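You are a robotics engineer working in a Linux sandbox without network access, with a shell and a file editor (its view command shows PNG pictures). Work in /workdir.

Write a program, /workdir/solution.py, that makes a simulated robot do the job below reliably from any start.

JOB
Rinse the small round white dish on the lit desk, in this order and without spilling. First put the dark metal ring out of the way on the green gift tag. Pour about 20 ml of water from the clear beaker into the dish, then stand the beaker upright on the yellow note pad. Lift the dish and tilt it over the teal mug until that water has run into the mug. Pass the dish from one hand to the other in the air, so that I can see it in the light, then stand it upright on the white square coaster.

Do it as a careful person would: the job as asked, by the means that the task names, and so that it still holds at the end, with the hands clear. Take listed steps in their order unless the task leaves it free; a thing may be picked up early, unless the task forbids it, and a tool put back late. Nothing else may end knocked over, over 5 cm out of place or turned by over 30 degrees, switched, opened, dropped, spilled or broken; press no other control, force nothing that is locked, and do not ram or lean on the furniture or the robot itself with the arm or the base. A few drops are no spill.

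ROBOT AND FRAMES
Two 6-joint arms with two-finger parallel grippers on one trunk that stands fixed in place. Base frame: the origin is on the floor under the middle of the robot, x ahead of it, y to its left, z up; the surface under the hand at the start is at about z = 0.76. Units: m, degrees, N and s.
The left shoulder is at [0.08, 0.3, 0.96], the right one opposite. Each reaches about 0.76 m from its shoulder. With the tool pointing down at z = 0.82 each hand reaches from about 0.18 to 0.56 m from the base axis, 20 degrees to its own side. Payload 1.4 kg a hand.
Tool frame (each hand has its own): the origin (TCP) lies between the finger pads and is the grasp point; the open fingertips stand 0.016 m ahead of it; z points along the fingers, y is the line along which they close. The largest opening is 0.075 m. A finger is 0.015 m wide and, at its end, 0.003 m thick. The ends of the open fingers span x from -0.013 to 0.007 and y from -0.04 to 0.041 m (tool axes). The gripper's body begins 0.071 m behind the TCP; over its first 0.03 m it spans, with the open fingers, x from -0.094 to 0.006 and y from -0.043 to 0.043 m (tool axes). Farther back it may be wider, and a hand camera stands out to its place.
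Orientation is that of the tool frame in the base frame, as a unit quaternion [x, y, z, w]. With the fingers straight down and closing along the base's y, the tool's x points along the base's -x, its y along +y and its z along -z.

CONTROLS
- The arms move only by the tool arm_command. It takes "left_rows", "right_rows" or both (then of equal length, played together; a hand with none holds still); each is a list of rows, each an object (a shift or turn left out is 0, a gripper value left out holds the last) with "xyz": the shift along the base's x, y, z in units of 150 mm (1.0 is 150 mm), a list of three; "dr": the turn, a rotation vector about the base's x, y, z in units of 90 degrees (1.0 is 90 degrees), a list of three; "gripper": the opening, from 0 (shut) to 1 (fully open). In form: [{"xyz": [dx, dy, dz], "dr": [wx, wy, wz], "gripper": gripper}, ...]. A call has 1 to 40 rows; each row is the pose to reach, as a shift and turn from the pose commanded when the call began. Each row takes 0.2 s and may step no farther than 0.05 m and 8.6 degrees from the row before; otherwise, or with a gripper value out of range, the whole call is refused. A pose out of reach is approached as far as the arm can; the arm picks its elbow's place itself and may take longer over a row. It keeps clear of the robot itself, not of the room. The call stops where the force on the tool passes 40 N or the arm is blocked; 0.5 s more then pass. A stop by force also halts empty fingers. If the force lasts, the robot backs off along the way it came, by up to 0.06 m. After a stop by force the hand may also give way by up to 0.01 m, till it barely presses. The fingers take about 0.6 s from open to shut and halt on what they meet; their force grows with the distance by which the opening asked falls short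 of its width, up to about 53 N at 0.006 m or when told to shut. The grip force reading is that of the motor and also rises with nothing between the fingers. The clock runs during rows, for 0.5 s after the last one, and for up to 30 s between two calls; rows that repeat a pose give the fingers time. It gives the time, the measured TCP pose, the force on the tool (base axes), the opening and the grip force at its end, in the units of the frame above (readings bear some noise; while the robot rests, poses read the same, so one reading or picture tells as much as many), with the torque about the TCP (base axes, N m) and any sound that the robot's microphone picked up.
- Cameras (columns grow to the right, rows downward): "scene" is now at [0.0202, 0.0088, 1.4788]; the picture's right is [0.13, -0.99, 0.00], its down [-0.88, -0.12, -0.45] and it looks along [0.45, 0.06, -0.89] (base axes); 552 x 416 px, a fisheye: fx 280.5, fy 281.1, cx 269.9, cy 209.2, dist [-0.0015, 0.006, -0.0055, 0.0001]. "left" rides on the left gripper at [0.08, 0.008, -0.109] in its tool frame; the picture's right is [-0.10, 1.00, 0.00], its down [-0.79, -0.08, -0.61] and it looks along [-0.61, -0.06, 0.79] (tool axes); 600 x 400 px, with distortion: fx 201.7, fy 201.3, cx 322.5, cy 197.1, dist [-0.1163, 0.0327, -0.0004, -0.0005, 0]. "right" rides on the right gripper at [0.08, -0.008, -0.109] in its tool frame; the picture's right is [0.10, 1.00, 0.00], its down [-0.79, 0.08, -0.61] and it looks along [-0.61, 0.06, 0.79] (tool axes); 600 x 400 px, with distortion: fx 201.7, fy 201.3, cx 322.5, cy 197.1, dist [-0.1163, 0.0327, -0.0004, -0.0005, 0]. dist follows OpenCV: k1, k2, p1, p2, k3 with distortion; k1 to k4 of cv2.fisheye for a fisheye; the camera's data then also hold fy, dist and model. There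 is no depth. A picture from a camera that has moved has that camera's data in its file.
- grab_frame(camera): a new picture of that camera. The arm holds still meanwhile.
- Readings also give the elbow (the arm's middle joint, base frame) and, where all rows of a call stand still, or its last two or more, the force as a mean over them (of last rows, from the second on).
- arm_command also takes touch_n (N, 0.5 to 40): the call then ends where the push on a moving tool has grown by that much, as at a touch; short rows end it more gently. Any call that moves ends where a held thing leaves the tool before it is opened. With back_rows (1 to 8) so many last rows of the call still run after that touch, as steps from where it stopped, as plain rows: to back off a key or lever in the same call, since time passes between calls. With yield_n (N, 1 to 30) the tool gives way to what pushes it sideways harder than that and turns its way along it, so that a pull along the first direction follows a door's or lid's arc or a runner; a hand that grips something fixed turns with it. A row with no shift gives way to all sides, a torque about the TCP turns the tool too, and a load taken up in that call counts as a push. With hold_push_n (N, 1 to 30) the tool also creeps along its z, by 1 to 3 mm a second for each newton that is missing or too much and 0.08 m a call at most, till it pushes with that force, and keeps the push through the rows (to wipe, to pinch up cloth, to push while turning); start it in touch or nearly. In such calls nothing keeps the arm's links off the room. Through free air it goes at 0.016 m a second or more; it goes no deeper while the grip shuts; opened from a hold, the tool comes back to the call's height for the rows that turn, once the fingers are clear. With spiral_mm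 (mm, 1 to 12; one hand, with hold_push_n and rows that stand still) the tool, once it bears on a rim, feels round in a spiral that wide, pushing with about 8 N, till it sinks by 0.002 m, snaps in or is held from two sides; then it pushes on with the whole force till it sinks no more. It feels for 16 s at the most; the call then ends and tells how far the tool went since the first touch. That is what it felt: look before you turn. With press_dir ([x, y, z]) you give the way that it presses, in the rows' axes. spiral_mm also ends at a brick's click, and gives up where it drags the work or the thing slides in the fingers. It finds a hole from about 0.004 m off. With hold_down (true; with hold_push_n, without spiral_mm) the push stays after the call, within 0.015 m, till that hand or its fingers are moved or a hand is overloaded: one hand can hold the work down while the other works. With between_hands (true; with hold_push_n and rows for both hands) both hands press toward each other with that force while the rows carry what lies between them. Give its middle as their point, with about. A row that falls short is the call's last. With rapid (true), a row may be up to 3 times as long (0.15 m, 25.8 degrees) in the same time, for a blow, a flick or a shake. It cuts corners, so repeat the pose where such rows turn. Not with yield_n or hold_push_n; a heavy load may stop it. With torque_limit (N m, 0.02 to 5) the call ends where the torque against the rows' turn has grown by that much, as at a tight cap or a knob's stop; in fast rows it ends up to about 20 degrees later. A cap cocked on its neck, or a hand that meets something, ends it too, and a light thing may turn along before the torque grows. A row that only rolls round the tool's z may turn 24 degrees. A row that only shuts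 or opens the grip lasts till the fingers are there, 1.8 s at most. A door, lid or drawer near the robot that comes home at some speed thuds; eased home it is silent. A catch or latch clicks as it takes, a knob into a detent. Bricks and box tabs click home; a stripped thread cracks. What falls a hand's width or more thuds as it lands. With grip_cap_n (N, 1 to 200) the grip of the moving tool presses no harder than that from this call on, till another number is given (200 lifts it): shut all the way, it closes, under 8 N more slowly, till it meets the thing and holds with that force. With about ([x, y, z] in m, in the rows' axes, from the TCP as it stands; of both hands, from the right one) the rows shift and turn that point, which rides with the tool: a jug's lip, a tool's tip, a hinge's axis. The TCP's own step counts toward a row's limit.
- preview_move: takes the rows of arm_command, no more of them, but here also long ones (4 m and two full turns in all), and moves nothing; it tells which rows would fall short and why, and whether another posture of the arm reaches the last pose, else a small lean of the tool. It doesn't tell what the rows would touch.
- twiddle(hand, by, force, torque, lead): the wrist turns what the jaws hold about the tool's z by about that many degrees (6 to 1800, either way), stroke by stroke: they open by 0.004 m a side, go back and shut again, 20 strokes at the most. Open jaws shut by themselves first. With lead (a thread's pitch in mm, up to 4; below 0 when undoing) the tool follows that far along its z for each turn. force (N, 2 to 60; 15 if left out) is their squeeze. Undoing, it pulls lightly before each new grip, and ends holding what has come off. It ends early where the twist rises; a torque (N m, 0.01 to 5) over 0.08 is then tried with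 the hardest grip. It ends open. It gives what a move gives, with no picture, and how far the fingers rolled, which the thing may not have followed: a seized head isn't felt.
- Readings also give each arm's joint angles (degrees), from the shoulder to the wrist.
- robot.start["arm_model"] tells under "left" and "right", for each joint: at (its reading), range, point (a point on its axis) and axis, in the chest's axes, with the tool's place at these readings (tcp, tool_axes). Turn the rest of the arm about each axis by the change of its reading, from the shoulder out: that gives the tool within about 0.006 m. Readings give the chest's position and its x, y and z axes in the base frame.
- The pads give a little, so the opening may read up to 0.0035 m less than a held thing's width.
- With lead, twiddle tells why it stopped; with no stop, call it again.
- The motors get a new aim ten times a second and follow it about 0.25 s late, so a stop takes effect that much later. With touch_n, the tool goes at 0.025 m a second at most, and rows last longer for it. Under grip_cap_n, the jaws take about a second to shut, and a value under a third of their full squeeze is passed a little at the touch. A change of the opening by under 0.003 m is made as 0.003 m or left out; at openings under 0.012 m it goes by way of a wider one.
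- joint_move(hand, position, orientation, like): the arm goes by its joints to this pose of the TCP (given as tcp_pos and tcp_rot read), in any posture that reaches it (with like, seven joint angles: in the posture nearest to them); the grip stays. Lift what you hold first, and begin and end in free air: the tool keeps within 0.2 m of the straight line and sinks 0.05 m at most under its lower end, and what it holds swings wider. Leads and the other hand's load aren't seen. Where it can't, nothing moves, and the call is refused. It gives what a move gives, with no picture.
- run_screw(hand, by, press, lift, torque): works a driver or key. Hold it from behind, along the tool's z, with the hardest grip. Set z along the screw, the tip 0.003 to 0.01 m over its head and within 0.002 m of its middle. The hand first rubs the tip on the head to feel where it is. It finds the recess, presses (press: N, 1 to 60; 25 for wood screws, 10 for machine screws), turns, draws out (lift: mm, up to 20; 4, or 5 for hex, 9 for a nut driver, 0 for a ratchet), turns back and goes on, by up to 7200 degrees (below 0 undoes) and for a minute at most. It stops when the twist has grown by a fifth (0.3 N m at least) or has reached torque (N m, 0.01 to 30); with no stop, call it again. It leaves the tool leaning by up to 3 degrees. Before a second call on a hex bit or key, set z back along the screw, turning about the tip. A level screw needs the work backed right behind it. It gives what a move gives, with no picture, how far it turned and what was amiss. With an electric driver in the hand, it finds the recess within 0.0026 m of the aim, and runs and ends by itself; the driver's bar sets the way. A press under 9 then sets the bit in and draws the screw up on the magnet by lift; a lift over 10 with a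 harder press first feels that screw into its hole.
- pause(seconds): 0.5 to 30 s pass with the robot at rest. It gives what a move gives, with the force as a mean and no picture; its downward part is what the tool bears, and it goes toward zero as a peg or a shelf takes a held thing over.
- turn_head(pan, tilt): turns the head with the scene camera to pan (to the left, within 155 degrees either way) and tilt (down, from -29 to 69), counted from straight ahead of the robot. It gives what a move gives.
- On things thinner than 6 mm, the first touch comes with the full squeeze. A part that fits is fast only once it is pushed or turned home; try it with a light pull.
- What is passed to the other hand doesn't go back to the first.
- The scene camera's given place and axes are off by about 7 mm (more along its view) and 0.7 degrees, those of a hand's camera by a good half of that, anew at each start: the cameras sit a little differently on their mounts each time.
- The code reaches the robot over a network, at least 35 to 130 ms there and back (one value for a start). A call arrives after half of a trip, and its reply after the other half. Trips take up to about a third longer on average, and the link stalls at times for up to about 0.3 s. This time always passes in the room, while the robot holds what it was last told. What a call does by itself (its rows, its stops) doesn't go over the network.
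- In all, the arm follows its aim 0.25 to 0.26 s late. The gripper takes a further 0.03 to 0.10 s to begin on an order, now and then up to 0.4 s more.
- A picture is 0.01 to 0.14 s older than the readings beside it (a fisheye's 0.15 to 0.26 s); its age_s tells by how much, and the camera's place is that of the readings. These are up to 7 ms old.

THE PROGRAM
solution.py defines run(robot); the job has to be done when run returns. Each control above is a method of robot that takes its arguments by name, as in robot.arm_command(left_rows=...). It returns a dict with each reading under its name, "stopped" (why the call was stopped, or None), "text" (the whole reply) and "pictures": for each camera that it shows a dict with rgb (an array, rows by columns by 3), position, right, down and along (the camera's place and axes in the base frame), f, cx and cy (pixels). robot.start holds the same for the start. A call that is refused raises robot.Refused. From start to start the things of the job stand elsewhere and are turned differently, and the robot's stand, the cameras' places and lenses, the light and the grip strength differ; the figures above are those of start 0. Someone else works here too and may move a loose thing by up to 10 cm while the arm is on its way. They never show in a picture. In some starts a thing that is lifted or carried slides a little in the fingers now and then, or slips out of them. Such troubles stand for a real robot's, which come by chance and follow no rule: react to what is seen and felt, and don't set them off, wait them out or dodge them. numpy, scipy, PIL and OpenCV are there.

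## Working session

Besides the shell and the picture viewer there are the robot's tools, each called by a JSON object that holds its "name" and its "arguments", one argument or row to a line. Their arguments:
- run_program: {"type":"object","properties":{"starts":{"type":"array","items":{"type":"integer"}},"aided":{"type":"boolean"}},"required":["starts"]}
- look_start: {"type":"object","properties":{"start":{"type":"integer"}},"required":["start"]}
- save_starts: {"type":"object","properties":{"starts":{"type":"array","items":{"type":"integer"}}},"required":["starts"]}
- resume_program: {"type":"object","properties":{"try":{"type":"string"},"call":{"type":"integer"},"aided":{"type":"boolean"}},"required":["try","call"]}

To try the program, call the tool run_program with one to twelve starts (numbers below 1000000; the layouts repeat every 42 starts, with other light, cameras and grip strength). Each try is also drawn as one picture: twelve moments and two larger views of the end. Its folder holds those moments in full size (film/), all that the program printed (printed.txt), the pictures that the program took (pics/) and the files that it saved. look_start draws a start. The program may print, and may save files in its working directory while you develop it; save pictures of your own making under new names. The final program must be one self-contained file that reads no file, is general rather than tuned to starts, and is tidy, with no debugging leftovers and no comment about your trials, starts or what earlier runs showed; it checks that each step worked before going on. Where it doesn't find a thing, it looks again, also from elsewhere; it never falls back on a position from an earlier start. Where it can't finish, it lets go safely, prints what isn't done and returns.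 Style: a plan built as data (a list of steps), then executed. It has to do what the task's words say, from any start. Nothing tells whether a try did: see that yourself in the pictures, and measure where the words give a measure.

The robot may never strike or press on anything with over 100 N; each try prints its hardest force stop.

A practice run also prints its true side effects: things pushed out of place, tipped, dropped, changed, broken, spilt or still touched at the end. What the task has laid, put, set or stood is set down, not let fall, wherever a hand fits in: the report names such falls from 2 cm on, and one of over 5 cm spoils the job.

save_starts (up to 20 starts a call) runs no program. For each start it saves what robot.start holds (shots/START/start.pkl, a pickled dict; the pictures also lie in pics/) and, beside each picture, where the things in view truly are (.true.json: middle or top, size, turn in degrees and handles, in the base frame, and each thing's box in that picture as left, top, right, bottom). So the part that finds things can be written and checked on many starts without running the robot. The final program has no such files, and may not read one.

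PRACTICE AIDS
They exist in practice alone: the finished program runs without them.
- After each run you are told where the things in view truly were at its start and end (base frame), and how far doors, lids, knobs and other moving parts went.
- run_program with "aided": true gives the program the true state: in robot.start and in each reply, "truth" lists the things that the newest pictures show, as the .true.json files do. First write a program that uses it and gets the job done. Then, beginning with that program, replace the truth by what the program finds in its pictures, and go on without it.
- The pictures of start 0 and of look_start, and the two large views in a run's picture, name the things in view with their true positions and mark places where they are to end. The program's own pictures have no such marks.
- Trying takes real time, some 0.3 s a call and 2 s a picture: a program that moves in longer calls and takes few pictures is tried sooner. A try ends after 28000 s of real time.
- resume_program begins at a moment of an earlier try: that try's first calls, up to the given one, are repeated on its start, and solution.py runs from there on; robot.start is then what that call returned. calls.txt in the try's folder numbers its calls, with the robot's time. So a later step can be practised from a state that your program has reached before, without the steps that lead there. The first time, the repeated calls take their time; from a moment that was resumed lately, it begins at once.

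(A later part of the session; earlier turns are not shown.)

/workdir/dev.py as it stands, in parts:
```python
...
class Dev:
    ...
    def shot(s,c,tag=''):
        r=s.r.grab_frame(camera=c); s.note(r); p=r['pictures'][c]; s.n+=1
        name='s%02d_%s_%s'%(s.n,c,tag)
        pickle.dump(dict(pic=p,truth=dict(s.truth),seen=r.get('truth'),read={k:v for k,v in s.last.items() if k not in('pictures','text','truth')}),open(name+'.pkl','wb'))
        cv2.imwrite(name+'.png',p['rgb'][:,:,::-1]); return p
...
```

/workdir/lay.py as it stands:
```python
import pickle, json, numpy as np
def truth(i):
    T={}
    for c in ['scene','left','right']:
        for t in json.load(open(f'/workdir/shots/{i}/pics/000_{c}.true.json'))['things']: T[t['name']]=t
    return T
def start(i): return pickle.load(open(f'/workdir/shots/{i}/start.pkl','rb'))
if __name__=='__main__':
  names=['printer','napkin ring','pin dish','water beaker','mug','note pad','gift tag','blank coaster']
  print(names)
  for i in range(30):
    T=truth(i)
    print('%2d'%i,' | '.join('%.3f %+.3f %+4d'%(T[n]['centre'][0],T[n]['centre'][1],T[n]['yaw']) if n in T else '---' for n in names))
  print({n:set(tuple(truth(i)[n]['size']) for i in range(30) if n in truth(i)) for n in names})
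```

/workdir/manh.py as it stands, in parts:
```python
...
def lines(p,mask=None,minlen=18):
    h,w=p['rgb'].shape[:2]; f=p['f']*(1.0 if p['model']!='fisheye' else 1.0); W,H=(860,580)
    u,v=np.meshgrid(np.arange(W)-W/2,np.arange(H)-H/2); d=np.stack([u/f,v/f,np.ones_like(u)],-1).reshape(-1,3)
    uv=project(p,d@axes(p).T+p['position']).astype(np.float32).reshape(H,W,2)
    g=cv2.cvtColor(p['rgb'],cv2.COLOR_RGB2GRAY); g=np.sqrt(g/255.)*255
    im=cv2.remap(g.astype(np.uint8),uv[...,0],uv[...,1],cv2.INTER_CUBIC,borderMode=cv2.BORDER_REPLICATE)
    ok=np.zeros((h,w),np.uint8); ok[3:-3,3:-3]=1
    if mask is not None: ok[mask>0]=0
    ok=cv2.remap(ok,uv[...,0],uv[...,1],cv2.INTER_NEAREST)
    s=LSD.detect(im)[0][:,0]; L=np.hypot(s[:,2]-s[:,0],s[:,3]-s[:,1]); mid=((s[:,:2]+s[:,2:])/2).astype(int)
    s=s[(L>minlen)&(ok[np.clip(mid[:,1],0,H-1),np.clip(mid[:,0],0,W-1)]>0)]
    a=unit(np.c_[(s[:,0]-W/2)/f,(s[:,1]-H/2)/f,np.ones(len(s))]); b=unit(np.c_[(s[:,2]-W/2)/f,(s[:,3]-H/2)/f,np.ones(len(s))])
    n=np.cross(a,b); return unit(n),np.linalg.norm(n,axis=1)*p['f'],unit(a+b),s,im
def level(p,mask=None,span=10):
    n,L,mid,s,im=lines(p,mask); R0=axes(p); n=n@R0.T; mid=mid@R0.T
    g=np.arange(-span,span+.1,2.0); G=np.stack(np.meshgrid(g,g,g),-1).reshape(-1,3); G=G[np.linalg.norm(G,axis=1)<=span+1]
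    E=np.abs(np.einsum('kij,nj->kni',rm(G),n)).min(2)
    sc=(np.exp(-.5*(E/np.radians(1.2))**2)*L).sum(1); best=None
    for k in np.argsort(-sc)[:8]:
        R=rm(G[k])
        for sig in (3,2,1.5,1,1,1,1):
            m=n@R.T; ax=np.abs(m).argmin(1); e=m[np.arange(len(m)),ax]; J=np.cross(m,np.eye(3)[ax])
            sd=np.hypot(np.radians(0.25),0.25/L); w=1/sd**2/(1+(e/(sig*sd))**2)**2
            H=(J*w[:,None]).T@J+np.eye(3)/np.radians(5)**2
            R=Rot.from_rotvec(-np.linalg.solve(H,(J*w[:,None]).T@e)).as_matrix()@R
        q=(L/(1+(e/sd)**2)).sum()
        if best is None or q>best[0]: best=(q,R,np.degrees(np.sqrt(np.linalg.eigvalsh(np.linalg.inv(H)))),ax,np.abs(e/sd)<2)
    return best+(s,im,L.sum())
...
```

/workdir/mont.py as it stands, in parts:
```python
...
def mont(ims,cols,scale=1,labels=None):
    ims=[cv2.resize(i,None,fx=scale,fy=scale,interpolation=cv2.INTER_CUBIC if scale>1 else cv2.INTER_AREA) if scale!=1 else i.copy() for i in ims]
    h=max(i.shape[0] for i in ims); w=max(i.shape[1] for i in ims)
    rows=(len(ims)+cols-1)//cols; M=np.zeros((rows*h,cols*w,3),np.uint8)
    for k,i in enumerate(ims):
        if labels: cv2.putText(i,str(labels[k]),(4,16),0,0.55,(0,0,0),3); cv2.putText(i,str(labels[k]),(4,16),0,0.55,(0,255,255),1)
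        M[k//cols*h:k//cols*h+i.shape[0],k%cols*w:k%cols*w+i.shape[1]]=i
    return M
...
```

View /workdir/v/m.png

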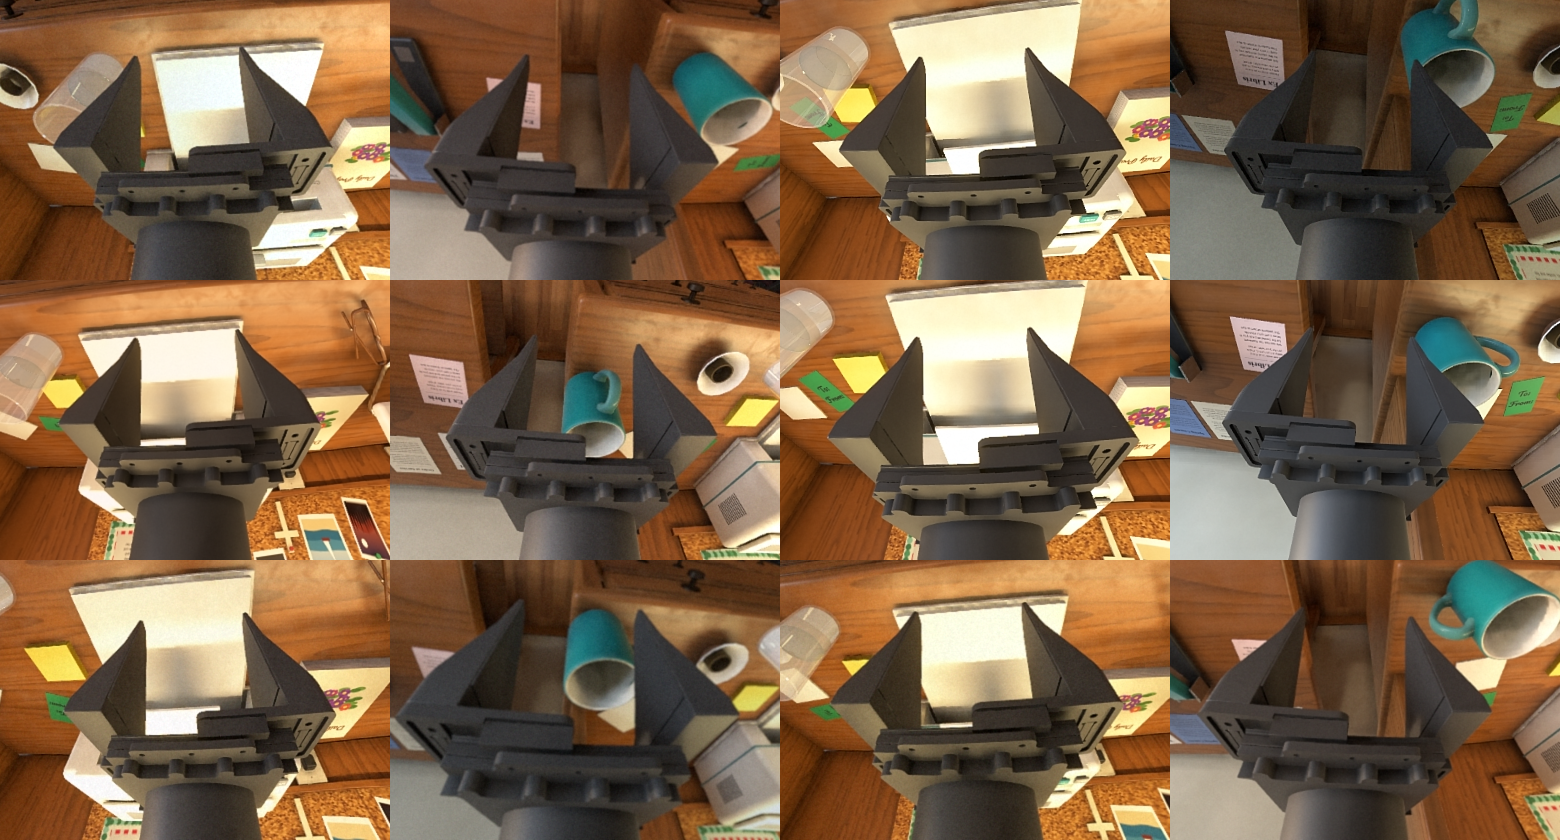

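```bash
cd /workdir; python3 - <<'E'
from lay import *; from cam import *; from kin import *; from mont import mont
s=start(15); im=s['pictures']['left']['rgb'][:,:,::-1]
im=(np.sqrt(im/255.)*255).astype(np.uint8)
x0,y0,S=170,150,5
b=cv2.resize(im[y0:400,x0:480],None,fx=S,fy=S,interpolation=cv2.INTER_CUBIC)
for x in range(x0+10,480,20): cv2.putText(b,str(x),(int((x-x0+.5)*S)-12,14),0,.45,(255,0,0),1); cv2.line(b,(int((x-x0+.5)*S),16),(int((x-x0+.5)*S),26),(255,0,0))
for y in range(y0+10,400,20): cv2.putText(b,str(y),(0,int((y-y0+.5)*S)+4),0,.45,(255,0,0),1); cv2.line(b,(30,int((y-y0+.5)*S)),(40,int((y-y0+.5)*S)),(255,0,0))
cv2.imwrite('v/m.png',b)
E
```

```text
(no output)
```

View /workdir/v/m.png

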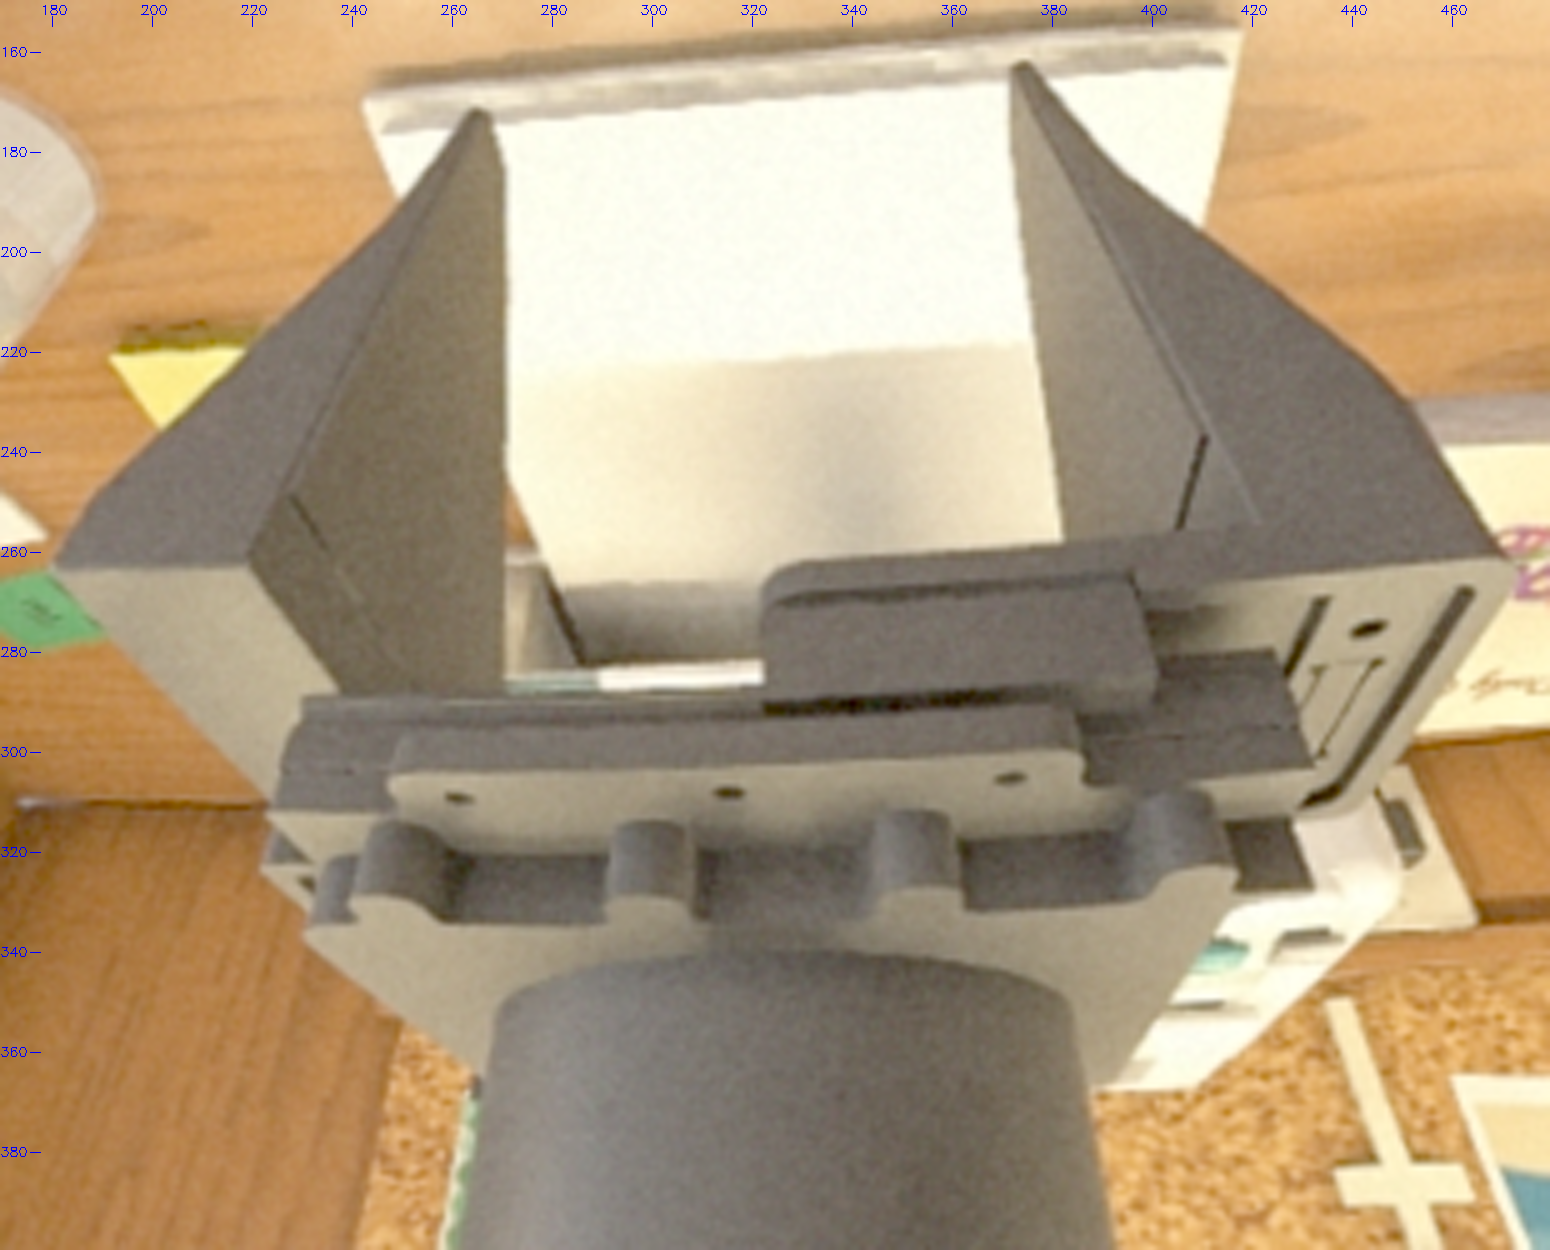

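```bash
cd /workdir; mkdir -p src; cat > src/p1_geometry.py <<'E'
import itertools

import cv2
import numpy as np
from scipy.spatial.transform import Rotation

# ----------------------------------------------------------------------------
# Geometry. Lengths are in m, angles in degrees, poses are 4 x 4 matrices.
# ----------------------------------------------------------------------------

EX, EY, UP = np.eye(3)


def vec(*values):
    return np.array(values, float)


def unit(v):
    return v / np.maximum(np.linalg.norm(v, axis=-1, keepdims=True), 1e-12)


def turn(rotvec):
    return Rotation.from_rotvec(rotvec, degrees=True).as_matrix()


def rotvec_of(R):
    return Rotation.from_matrix(R).as_rotvec(degrees=True)


def heading_vec(heading):
    return vec(np.cos(np.radians(heading)), np.sin(np.radians(heading)), 0)


def heading_of(v):
    return float(np.degrees(np.arctan2(v[1], v[0])))


def angle_between(a, b):
    return float(np.degrees(np.arccos(np.clip(unit(a) @ unit(b), -1, 1))))


def pose(p=(0, 0, 0), R=np.eye(3)):
    T = np.eye(4)
    T[:3, :3], T[:3, 3] = R, p
    return T


def inverse(T):
    return pose(-T[:3, :3].T @ T[:3, 3], T[:3, :3].T)


def carry(T, points):
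    return np.asarray(points, float) @ T[:3, :3].T + T[:3, 3]


def shifted(T, shift):
    return pose(T[:3, 3] + shift, T[:3, :3])


def turned_about(T, point, rotvec):
    R = turn(rotvec)
    return pose(point + R @ (T[:3, 3] - point), R @ T[:3, :3])


def tool_axes(heading, pitch, roll=0.0):
    """Fingers along `heading`, `pitch` below level; at roll 0 the camera hangs underneath."""
    return turn(UP * heading) @ turn(EY * (90 + pitch)) @ turn(UP * roll)


def between(A, B, share):
    R = turn(share * rotvec_of(B[:3, :3] @ A[:3, :3].T)) @ A[:3, :3]
    return pose(A[:3, 3] + share * (B[:3, 3] - A[:3, 3]), R)


def difference(A, B):
    """Shift and turn that lead from pose A to pose B."""
    return B[:3, 3] - A[:3, 3], rotvec_of(B[:3, :3] @ A[:3, :3].T)


def circle(radius, z, angles):
    angles = np.asarray(angles, float)
    return np.stack([radius * np.cos(angles), radius * np.sin(angles), np.full(angles.shape, z)], -1)


def grid(*axes):
    return np.stack(np.meshgrid(*axes, indexing="ij"), -1).reshape(-1, len(axes))


def span(half, step):
    n = int(round(half / step))
    return np.arange(-n, n + 1) * step
E
cat > src/p2_view.py <<'E'


# ----------------------------------------------------------------------------
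# Pictures and the fitting of outlines
# ----------------------------------------------------------------------------

SHADES = {  # weights of log red, green and blue that make a thing stand out against wood
    "white": (0.0, 0.0, 1.0),
    "pale": (-1.0, 0.0, 1.0),
    "yellow": (0.0, 1.2, -0.2),
    "green": (-1.0, 1.0, 0.0),
    "dark": (-1.0, 0.0, 0.0),
}


class View:
    """A picture with its lens and the best known pose of its camera."""

    def __init__(self, picture):
        self.rgb = np.ascontiguousarray(picture["rgb"][:, :, :3])
        self.focal = vec(picture["f"], picture.get("fy", picture["f"]))
        self.middle = vec(picture["cx"], picture["cy"])
        self.dist = np.asarray(picture["dist"], float)
        self.fisheye = picture["model"] == "fisheye"
        axes = np.array([picture["right"], picture["down"], picture["along"]], float).T
        self.pose = pose(picture["position"], Rotation.from_matrix(axes).as_matrix())
        self.log = np.log(self.rgb.astype(np.float32) + 12)
        self.clear = np.zeros(self.rgb.shape[:2], np.uint8)
        self.clear[3:-3, 3:-3] = 1
        self._shades = {}

    @property
    def eye(self):
        return self.pose[:3, 3]

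    def lens(self, q):
        """Pixels of points that are given in the camera's axes."""
        d = self.dist
        if self.fisheye:
            r = np.hypot(q[..., 0], q[..., 1]) + 1e-12
            theta = np.arctan2(r, q[..., 2])
            t = theta ** 2
            xy = q[..., :2] * (theta * (1 + t * (d[0] + t * (d[1] + t * (d[2] + t * d[3])))) / r)[..., None]
        else:
            depth = np.maximum(q[..., 2], 0.25 * np.linalg.norm(q, axis=-1) + 1e-9)
            a, b = q[..., 0] / depth, q[..., 1] / depth
            t = a * a + b * b
            k = 1 + t * (d[0] + t * (d[1] + t * d[4]))
            xy = np.stack([a * k + 2 * d[2] * a * b + d[3] * (t + 2 * a * a),
                           b * k + 2 * d[3] * a * b + d[2] * (t + 2 * b * b)], -1)
        return self.middle + self.focal * xy

    def pixels(self, points):
        return self.lens((np.asarray(points, float) - self.eye) @ self.pose[:3, :3])

    def shade(self, name):
        if name not in self._shades:
            self._shades[name] = cv2.GaussianBlur(self.log @ np.float32(SHADES[name]), (0, 0), 0.6)
        return self._shades[name]

    @staticmethod
    def sample(image, uv):
        flat = np.float32(np.clip(uv, -1e4, 1e4)).reshape(-1, 2)
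        padded = np.resize(flat, (-(-len(flat) // 1024), 1024, 2))
        values = cv2.remap(image, padded, None, cv2.INTER_LINEAR, borderMode=cv2.BORDER_REPLICATE)
        return values.reshape((-1,) + image.shape[2:])[:len(flat)].reshape(uv.shape[:-1] + image.shape[2:])

    def visible(self, uv):
        return self.sample(self.clear, uv) > 0

    def hide(self, points, margin=3):
        """Marks the hull of these points as covered."""
        hull = cv2.convexHull(np.int32(np.clip(self.pixels(points), -2000, 2000)))
        cv2.fillConvexPoly(self.clear, hull, 0)
        cv2.polylines(self.clear, [hull], True, 0, 2 * margin + 1)

    def straight_edges(self):
        """For each straight edge: the normal of its plane of sight (camera axes) and its length."""
        size, f = vec(860, 580), self.focal[0]
        rays = np.c_[(grid(np.arange(size[1]), np.arange(size[0]))[:, ::-1] - size / 2) / f, np.ones(int(size.prod()))]
        uv = self.lens(rays).reshape(int(size[1]), int(size[0]), 2).astype(np.float32)
        grey = np.uint8(255 * np.sqrt(cv2.cvtColor(self.rgb, cv2.COLOR_RGB2GRAY) / 255.0))
        flat = cv2.remap(grey, uv, None, cv2.INTER_CUBIC, borderMode=cv2.BORDER_REPLICATE)
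        found = cv2.createLineSegmentDetector().detect(flat)[0]
        ends = np.zeros((0, 2, 2)) if found is None else found.reshape(-1, 2, 2).astype(float)
        rays = np.concatenate([(ends - size / 2) / f, np.ones((len(ends), 2, 1))], -1)
        normals = np.cross(unit(rays[:, 0]), unit(rays[:, 1]))
        lengths = np.linalg.norm(normals, axis=1) * f
        keep = lengths > 12
        if keep.any():
            keep &= self.visible(self.lens(rays.mean(1)))
        return unit(normals[keep]), lengths[keep]

    def room_turn(self, doubt):
        """The turn that makes the furniture's edges run along the base's axes, and how sure it is."""
        normals, lengths = self.straight_edges()
        if len(lengths) < 8:
            return np.eye(3), np.eye(3) * doubt ** 2
        normals = normals @ self.pose[:3, :3].T
        noise = np.hypot(np.radians(0.25), 0.25 / lengths)
        tries = grid(*[span(min(2.5 * doubt, 10), 2.0)] * 3)
        misses = np.abs(np.einsum("kij,nj->kni", turn(tries), normals)).min(2)
        votes = np.exp(-0.5 * (misses / np.radians(1.2)) ** 2) @ lengths
        best = None
        for start in tries[np.argsort(-votes)[:8]]:
            R = turn(start)
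            for width in (3, 2, 1.5, 1, 1, 1, 1):
                n = normals @ R.T
                axis = np.abs(n).argmin(1)
                miss = n[np.arange(len(n)), axis]
                J = np.radians(np.cross(n, np.eye(3)[axis]))
                weight = 1 / (noise * (1 + (miss / (width * noise)) ** 2)) ** 2
                H = (J.T * weight) @ J + np.eye(3) / doubt ** 2
                R = turn(-np.linalg.solve(H, (J.T * weight) @ miss + rotvec_of(R) / doubt ** 2)) @ R
            support = (lengths / (1 + (miss / noise) ** 2)).sum() - 10 * np.sum((rotvec_of(R) / doubt) ** 2)
            if best is None or support > best[0]:
                best = support, R, np.linalg.inv(H)
        return best[1:]


class Outline:
    """Points on the edges of a thing, with the edges' direction and a point on their inner side."""

    def __init__(self, points, tangents, inner, shade, contrast):
        self.points, self.tangents = np.asarray(points, float), unit(np.asarray(tangents, float))
        self.inner = np.broadcast_to(inner, self.points.shape)
        self.shade, self.contrast = shade, contrast

    @classmethod
    def polyline(cls, corners, inner, shade, contrast, step=0.004):
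        points, tangents = [], []
        for a, b in zip(corners[:-1], corners[1:]):
            n = max(int(round(np.linalg.norm(b - a) / step)), 1)
            points += [a + (b - a) * (i + 0.5) / n for i in range(n)]
            tangents += [b - a] * n
        return cls(points, tangents, inner, shade, contrast)

    @classmethod
    def arc(cls, radius, z, angles, inner, shade, contrast):
        return cls(circle(radius, z, angles), circle(1, 0, np.asarray(angles) + np.pi / 2), inner, shade, contrast)

    def drawn(self, view, T):
        """Pixels and outward normals with the thing at pose T."""
        uv = view.pixels(carry(T, self.points))
        along = unit(view.pixels(carry(T, self.points + 5e-4 * self.tangents)) - uv)
        normals = np.stack([along[:, 1], -along[:, 0]], -1)
        outward = ((uv - view.pixels(carry(T, self.inner))) * normals).sum(1)
        return uv, normals * np.where(outward < 0, -1, 1)[:, None]


def edge_support(view, outline, uv, normals, width):
    """From 0 to 1: how clearly the shade falls off outward at these pixels."""
    image = view.shade(outline.shade)
    fall = view.sample(image, uv - width * normals) - view.sample(image, uv + width * normals)
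    return np.clip(fall / outline.contrast, -0.3, 1.0), view.visible(uv)


def search_outline(view, outlines, T, shifts, width=2.0):
    """Scores each of the shifts (base axes) of a thing that is near pose T."""
    total, count, whole = 0.0, 0.0, 0
    for outline in outlines:
        normals = outline.drawn(view, T)[1]
        uv = view.pixels(carry(T, outline.points) + shifts[:, None])
        support, seen = edge_support(view, outline, uv, normals, width)
        total, count, whole = total + (support * seen).sum(1), count + seen.sum(1), whole + len(normals)
    return total / (count + 0.2 * (whole - count) + 1)


def edge_offsets(view, outline, uv, normals, reach):
    """How far along each normal the nearest fitting edge lies, and a weight for each."""
    steps = span(reach + 1.5, 0.5)
    along = normals[:, ::-1] * vec(1, -1)
    places = uv[:, None] + steps[None, :, None] * normals[:, None]
    image = view.shade(outline.shade)
    profile = sum(view.sample(image, places + s * along[:, None]) for s in (-1, 0, 1)) / 3
    fall = profile[:, :-4] - profile[:, 4:]
    steps = steps[2:-2]
    peak = (fall[:, 1:-1] >= fall[:, :-2]) & (fall[:, 1:-1] > fall[:, 2:])
    merit = np.where(peak, np.minimum(fall[:, 1:-1], 2 * outline.contrast), 0) * np.exp(-0.5 * (steps[1:-1] / reach) ** 2)
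    k, rows = merit.argmax(1) + 1, np.arange(len(uv))
    before, top, after = fall[rows, k - 1], fall[rows, k], fall[rows, k + 1]
    offset = steps[k] + np.clip(0.25 * (after - before) / np.maximum(2 * top - before - after, 1e-6), -0.5, 0.5)
    weight = np.clip(top / (0.6 * outline.contrast), 0, 1) ** 2 * (merit.max(1) > 0)
    return offset, weight * view.visible(uv + offset[:, None] * normals)


def fit_outline(views, outlines_for, T, doubt, reaches=(4, 3, 2, 1.5, 1.5)):
    """Refines a thing's pose. `doubt` holds the prior's spread in shift and turn (base axes).

    Gives the pose and the share of the visible outline that lies on a fitting edge.
    """
    doubt = np.maximum(np.asarray(doubt, float), 1e-7)
    nudges = np.diag([2e-4] * 3 + [0.2] * 3)
    prior = T

    def moved(by):
        return pose(T[:3, 3] + by[:3], turn(by[3:]) @ T[:3, :3])

    for reach in reaches:
        rows, offsets, weights, seen = [], [], [], 0
        for view in views:
            for outline in outlines_for(carry(inverse(T), view.eye)):
                uv, normals = outline.drawn(view, T)
                offset, weight = edge_offsets(view, outline, uv, normals, reach)
                rows.append(np.stack([((view.pixels(carry(moved(n), outline.points)) - uv) * normals).sum(1) / n.sum()
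                                      for n in nudges], 1))
                offsets.append(offset)
                weights.append(weight)
                seen += view.visible(uv).sum()
        J, offset, weight = np.vstack(rows), np.concatenate(offsets), np.concatenate(weights)
        away, step = np.concatenate(difference(prior, T)), np.zeros(6)
        for _ in range(4):
            w = weight / (1 + ((offset - J @ step) / (0.4 * reach)) ** 2) / 0.8 ** 2
            step = np.linalg.solve((J.T * w) @ J + np.diag(doubt ** -2), (J.T * w) @ offset - away / doubt ** 2)
        T = moved(step)
    return T, float((weight * (np.abs(offset - J @ step) < 1.0)).sum() / max(seen, 0.25 * len(offset)))
E
cat > build.sh <<'E'
#!/bin/bash
cd /workdir; cat src/p*.py > core.py
E
chmod +x build.sh; ./build.sh
cat > fingerba.py <<'E'
from core import *; from lay import *; from mont import mont
from scipy.optimize import least_squares
np.set_printoptions(precision=4,suppress=True,linewidth=200)
def mount(h):
    s=1 if h=='left' else -1
    A=np.array([[-.0975*s,.9952,0],[0,0,0],[-.609,-.0597*s,.791]]); A[1]=np.cross(A[2],A[0])
    return pose([.08,.008*s,-.1091],Rotation.from_matrix(A.T).as_matrix())
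ZO=vec(.014,.002,-.008,-.02,-.035,-.05,-.06); 
def model(m,g=.0375):
    yo=m[:7]; tipz=m[7]; xi=m[8:11]
    out=[]
    for s in(1,-1):
        zo=ZO+tipz-.016
        out.append(Outline.polyline(np.c_[np.full(7,.006),s*(g+yo),zo],vec(-.01,s*g,-.04),'dark',.3,step=.003+0*1))
        out.append(Outline.polyline(np.c_[xi,np.full(3,s*g),[tipz-.001,-.015,-.04]],vec(0,s*(g+.01),-.03),'dark',.3))
        out.append(Outline([[.006,s*(g+.001),tipz]]*3,[[0,1,0]]*3,vec(0,s*g,0),'dark',.3))
    return out
def pts(m,g=.0375):
    yo=m[:7]; tipz=m[7]; xi=m[8:11]; P=[]
    for s in(1,-1):
        C=np.c_[np.full(7,.006),s*(g+yo),ZO+tipz-.016]; P+=[C[i]+(C[i+1]-C[i])*t for i in range(6) for t in(.125,.375,.625,.875)]
        C=np.c_[xi,np.full(3,s*g),[tipz-.001,-.015,-.04]]; P+=[C[i]+(C[i+1]-C[i])*t for i in range(2) for t in np.arange(.05,1,.1)]
        P+=[[.006,s*(g+.001),tipz]]*3
    return np.array(P)
def outl(m):
    P=pts(m); Tn=np.zeros_like(P); I=np.zeros_like(P); k=0
    for s in(1,-1):
        for n,c in((4,6),(10,2)):
            for j in range(c):
                Tn[k:k+n]=P[k+1]-P[k]; I[k:k+n]=vec(-.01,s*.0375,-.04) if n==4 else vec(0,s*.0475,-.03); k+=n
        Tn[k:k+3]=[0,1,0]; I[k:k+3]=[0,s*.0375,0]; k+=3
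    return Outline(P,Tn,I,'dark',.3)
m=np.r_[.003,.0045,.0065,.012,.017,.021,.023,.016,-.008,-.035,-.058]
V=[]
for i in range(30):
    s=start(i)
    for h in('left','right'):
        v=View(s['pictures'][h]); v.pose=mount(h); V.append((i,h,v))
for it in range(4):
    o=outl(m); Ts=[]; obs=[]
    for i,h,v in V:
        G=grid(*[span(.009,.0015)]*3); sc=search_outline(v,[o],np.eye(4),G)
        T,q=fit_outline([v],lambda e:[o],pose(G[sc.argmax()]),[.004]*3+[.4]*3); Ts.append((T,q))
        uv,n=o.drawn(v,T); off,w=edge_offsets(v,o,uv,n,3); obs.append((uv+off[:,None]*n,n,w*(q>.4)))
    def res(x):
        P=pts(x[:11]); r=[]
        for k,((i,h,v),(uv,n,w)) in enumerate(zip(V,obs)):
            d=x[11+6*k:17+6*k]; T=pose(d[:3],turn(d[3:])); c=v.eye
            r+=[((v.pixels(carry(T,P))-uv)*n).sum(1)*np.sqrt(w)/.6, (carry(T,c)-c)/.003, d[3:]/.3]
        return np.concatenate(r)
    x0=np.r_[m,np.concatenate([np.r_[T[:3,3],rotvec_of(T[:3,:3])] for T,q in Ts])]
    from scipy.sparse import lil_matrix
    N=len(pts(m))+6; S=lil_matrix((N*len(V),len(x0))); S[:,:11]=1
    for k in range(len(V)): S[N*k:N*k+N,11+6*k:17+6*k]=1
    x=least_squares(res,x0,jac_sparsity=S,loss='soft_l1',x_scale='jac',max_nfev=25).x; m=x[:11]
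    D=x[11:].reshape(-1,6); print(m,'q',np.percentile([q for T,q in Ts],[0,10,50]),'\n L',D[::2].mean(0),D[::2].std(0),'\n R',D[1::2].mean(0),D[1::2].std(0))
ims=[]
for k in np.argsort([q for T,q in Ts])[[0,1,2,20,40,59]]:
    v=V[k][2]; b=cv2.resize(np.uint8(np.sqrt(v.rgb[140:320,160:480,::-1]/255)*255),None,fx=2.5,fy=2.5,interpolation=cv2.INTER_CUBIC)
    for u in o.drawn(v,Ts[k][0])[0]: cv2.circle(b,tuple(np.int32(((u-[160,140])+.5)*2.5)),1,(0,255,0),-1)
    ims.append(b)
cv2.imwrite('v/m.png',mont(ims,2))
E
time python3 fingerba.py
```

```text
[ 0.0017  0.0038  0.0053  0.0102  0.0168  0.0218  0.0212  0.0112 -0.0136 -0.0289 -0.0464] q [0.2638 0.4531 0.5749] 
 L [ 0.0026 -0.0007 -0.0009 -0.1238 -0.0622 -0.0915] [0.0037 0.0022 0.0037 0.2219 0.1416 0.1708] 
 R [ 0.0014 -0.0003 -0.0003  0.5147 -0.0278  0.2012] [0.0034 0.0022 0.0046 0.2855 0.1848 0.1866]
[ 0.0016  0.0038  0.0054  0.01    0.0165  0.0217  0.0212  0.0114 -0.013  -0.0306 -0.0474] q [0.4456 0.6508 0.8603] 
 L [ 0.0026 -0.0008 -0.0011 -0.1379 -0.2715 -0.2805] [0.0037 0.0022 0.0036 0.2232 0.1779 0.221 ] 
 R [ 0.0017  0.     -0.0001  0.6787 -0.1796  0.6545] [0.0037 0.0022 0.0046 0.2866 0.2222 0.3176]
[ 0.0015  0.0037  0.0053  0.01    0.0165  0.0218  0.0211  0.0106 -0.0132 -0.0303 -0.047 ] q [0.4263 0.6553 0.8636] 
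 L [ 0.0027 -0.0008 -0.0004 -0.1393 -0.2236 -0.2917] [0.0037 0.0022 0.0036 0.2237 0.1792 0.2196] 
 R [ 0.0018 -0.      0.0004  0.6556 -0.174   0.6389] [0.0037 0.0023 0.0046 0.2669 0.2273 0.3305]
[ 0.0015  0.0037  0.0053  0.01    0.0165  0.0218  0.021   0.0104 -0.0134 -0.0304 -0.0471] q [0.4337 0.6532 0.8697] 
 L [ 0.0028 -0.0008 -0.0004 -0.1287 -0.2121 -0.3077] [0.0037 0.0022 0.0036 0.2203 0.1776 0.2173] 
 R [ 0.0018  0.      0.0004  0.643  -0.17    0.658 ] [0.0037 0.0023 0.0046 0.2584 0.2168 0.33  ]
real	0m11.784s
user	0m10.334s
sys	0m1.877s
```

View /workdir/v/m.png

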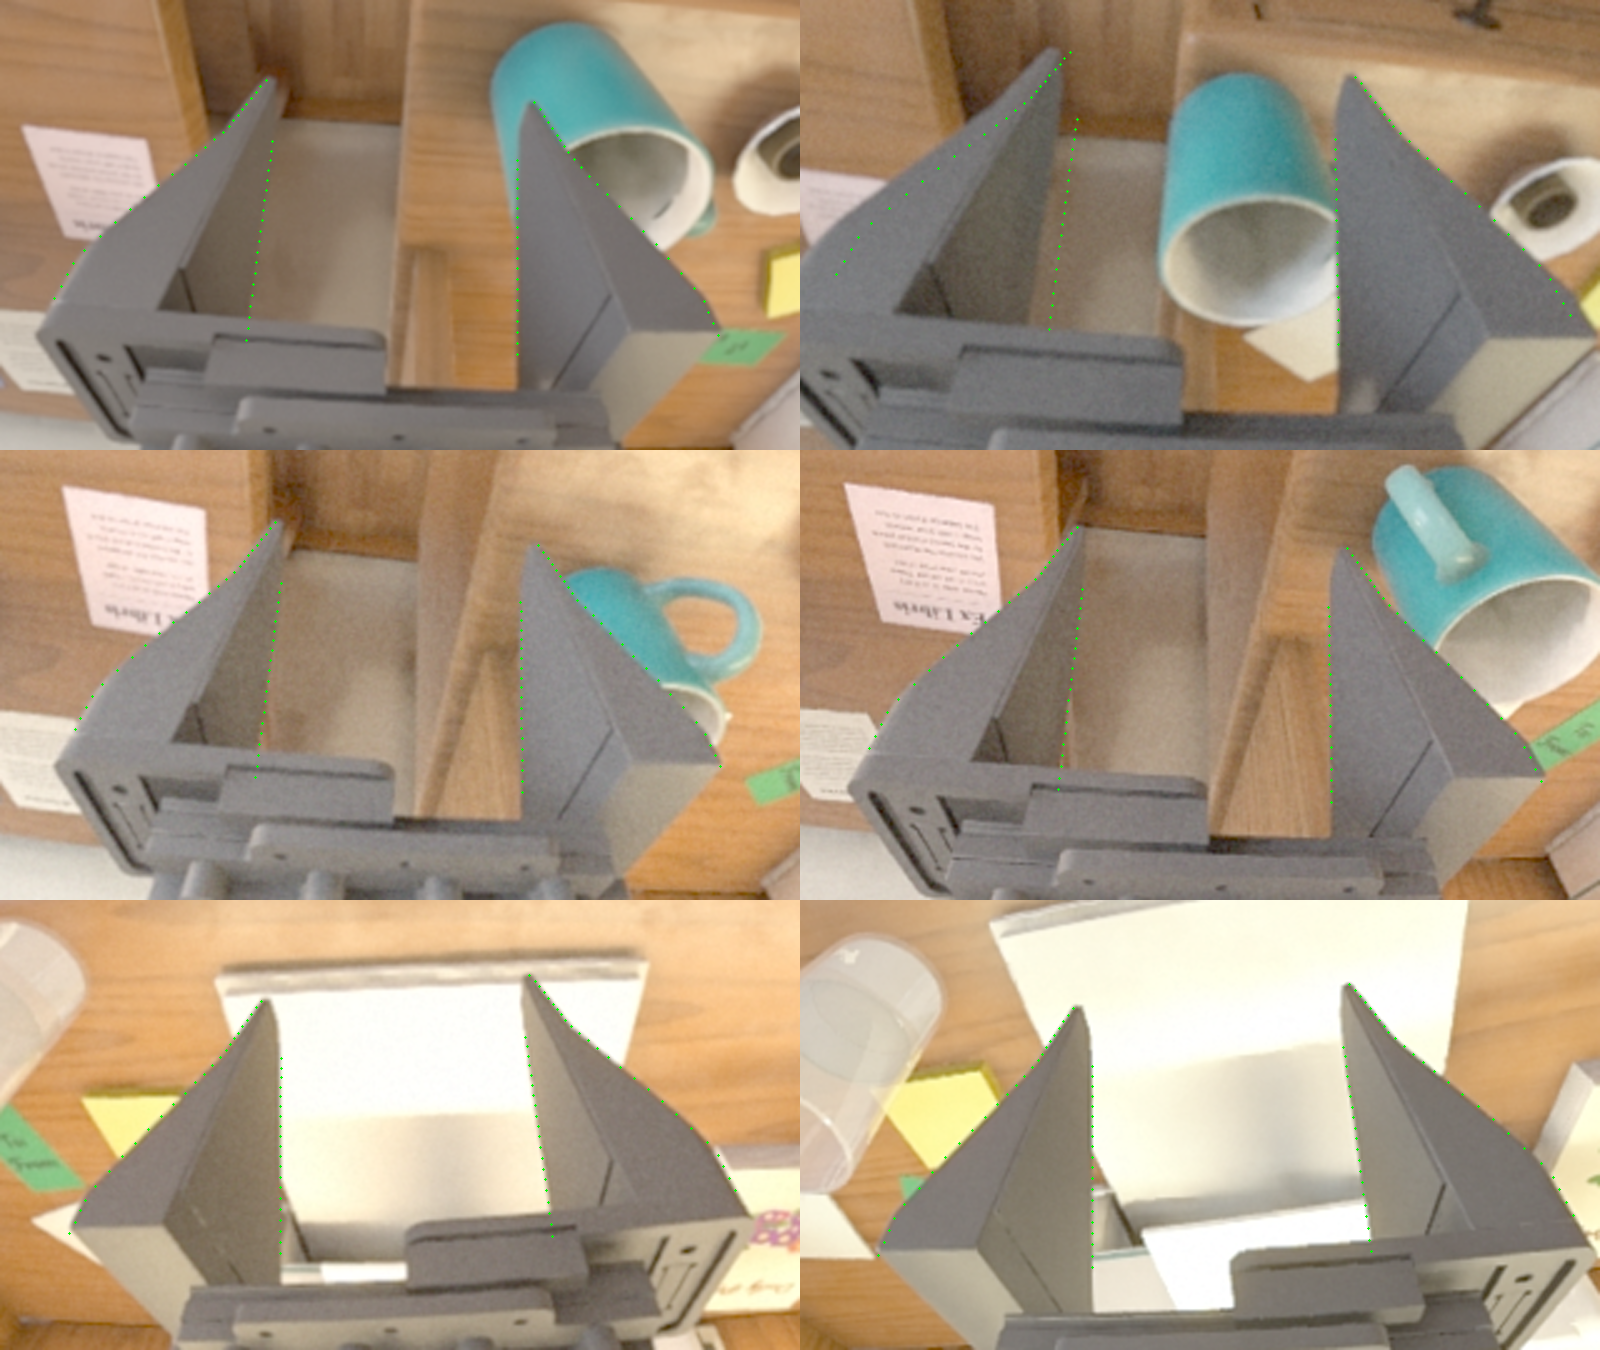

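```bash
cd /workdir; cat > fingerba.py <<'E'
from core import *; from lay import *; from mont import mont
from scipy.optimize import least_squares
from scipy.sparse import lil_matrix
np.set_printoptions(precision=4,suppress=True,linewidth=200)
def mount(h):
    s=1 if h=='left' else -1
    A=np.array([[-.0975*s,.9952,0],[0,0,0],[-.609,-.0597*s,.791]]); A[1]=np.cross(A[2],A[0])
    return pose([.08,.008*s,-.1091],Rotation.from_matrix(A.T).as_matrix())
ZO=vec(.014,.003,-.009,-.022,-.037,-.050,-.058); K=11
def pts(mm,h,g=.0375):
    P=[]; mir=1 if h=='left' else -1
    for s,m in((1,mm[:K]),(-1,mm[K:2*K])):
        yo=m[:7]; xo=m[7]; yi=m[8:10]; xr=m[10]; s*=mir
        C=np.c_[xo+(xr-xo)*(.016-ZO)/.074,s*(g+yo),ZO]; P+=[C[i]+(C[i+1]-C[i])*t for i in range(6) for t in(.125,.375,.625,.875)]
        C=np.c_[[-.011,-.048],s*(g+yi),[.014,-.03]]; P+=[C[0]+(C[1]-C[0])*t for t in np.arange(.025,1,.05)]
        P+=[[xo,s*(g+.0012),.016]]*4
    return np.array(P)
def outl(m,h):
    P=pts(m,h); Tn=np.zeros_like(P); I=np.zeros_like(P); k=0
    for s in((1,-1) if h=='left' else(-1,1)):
        for n,c in((4,6),(20,1)):
            for j in range(c):
                Tn[k:k+n]=P[k+1]-P[k]; I[k:k+n]=vec(-.01,s*.0375,-.04) if n==4 else vec(0,s*.0475,-.03); k+=n
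        Tn[k:k+4]=[0,1,0]; I[k:k+4]=[0,s*.0375,0]; k+=4
    return Outline(P,Tn,I,'dark',.3)
m=np.tile(np.r_[.002,.0045,.0065,.011,.017,.022,.022,.006,0,0,.006],2); M=2*K
V=[]
for i in range(30):
    s=start(i)
    for h in('left','right'):
        v=View(s['pictures'][h]); v.pose=mount(h); V.append((i,h,v))
for it in range(5):
    Ts=[]; obs=[]
    for i,h,v in V:
        o=outl(m,h)
        G=grid(*[span(.012,.0015)]*3); sc=search_outline(v,[o],np.eye(4),G)
        T,q=fit_outline([v],lambda e:[o],pose(G[sc.argmax()]),[.004]*3+[.4]*3); Ts.append((T,q))
        uv,n=o.drawn(v,T); off,w=edge_offsets(v,o,uv,n,3); obs.append((uv+off[:,None]*n,n,w*(q>.5 or it<1)))
    def res(x):
        P={h:pts(x[:M],h) for h in('left','right')}; r=[]
        for k,((i,h,v),(uv,n,w)) in enumerate(zip(V,obs)):
            d=x[M+6*k:M+6+6*k]; T=pose(d[:3],turn(d[3:])); c=v.eye
            r+=[((v.pixels(carry(T,P[h]))-uv)*n).sum(1)*np.sqrt(w)/.6, (carry(T,c)-c)/.003, d[3:]/.25]
        return np.concatenate(r)
    x0=np.r_[m,np.concatenate([np.r_[T[:3,3],rotvec_of(T[:3,:3])] for T,q in Ts])]
    N=len(pts(m,'left'))+6; S=lil_matrix((N*len(V),len(x0))); S[:,:M]=1
    for k in range(len(V)): S[N*k:N*k+N,M+6*k:M+6+6*k]=1
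    x=least_squares(res,x0,jac_sparsity=S,loss='soft_l1',x_scale='jac',max_nfev=40,tr_options=dict(atol=1e-10,btol=1e-10,maxiter=2000)).x; m=x[:M]
    D=x[M:].reshape(-1,6)
print(m.reshape(2,-1),'q',np.sort([q for T,q in Ts]).round(2),'\n L',D[::2].mean(0),D[::2].std(0),'\n R',D[1::2].mean(0),D[1::2].std(0))
ims=[]
for k in np.argsort([q for T,q in Ts])[[0,1,2,20]]:
    v=V[k][2]; b=cv2.resize(np.uint8(np.sqrt(v.rgb[140:300,160:480,::-1]/255)*255),None,fx=2.2,fy=2.2,interpolation=cv2.INTER_CUBIC)
    for u in outl(m,V[k][1]).drawn(v,Ts[k][0])[0]: cv2.circle(b,tuple(np.int32(((u-[160,140])+.5)*2.2)),1,(0,255,0),-1)
    ims.append(b)
cv2.imwrite('v/m.png',mont(ims,2))
E
time python3 fingerba.py
```

```text
[[0.0025 0.0044 0.006  0.0106 0.0166 0.0212 0.0212 0.0052 0.0001 0.0018 0.0072]
 [0.0032 0.0056 0.0082 0.0144 0.0215 0.0278 0.0282 0.0053 0.0007 0.0023 0.002 ]] q [0.5  0.61 0.68 0.69 0.7  0.72 0.72 0.73 0.73 0.73 0.75 0.75 0.76 0.76 0.76 0.76 0.79 0.79 0.79 0.8  0.81 0.81 0.81 0.83 0.86 0.86 0.88 0.91 0.93 0.93 0.93 0.94 0.95 0.95 0.97 0.97 0.97 0.98 0.98
 0.99 0.99 0.99 0.99 0.99 0.99 0.99 0.99 0.99 0.99 0.99 0.99 0.99 0.99 1.   1.   1.   1.   1.   1.   1.  ] 
 L [ 0.0009 -0.0006 -0.0012  0.2559 -0.068   0.1237] [0.0039 0.0023 0.0038 0.2565 0.154  0.1763] 
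 R [-0.     -0.0004 -0.0005  0.1918  0.0469  0.1127] [0.0043 0.0023 0.0051 0.2108 0.2547 0.1373]
real	0m25.110s
user	0m22.734s
sys	0m3.521s
```

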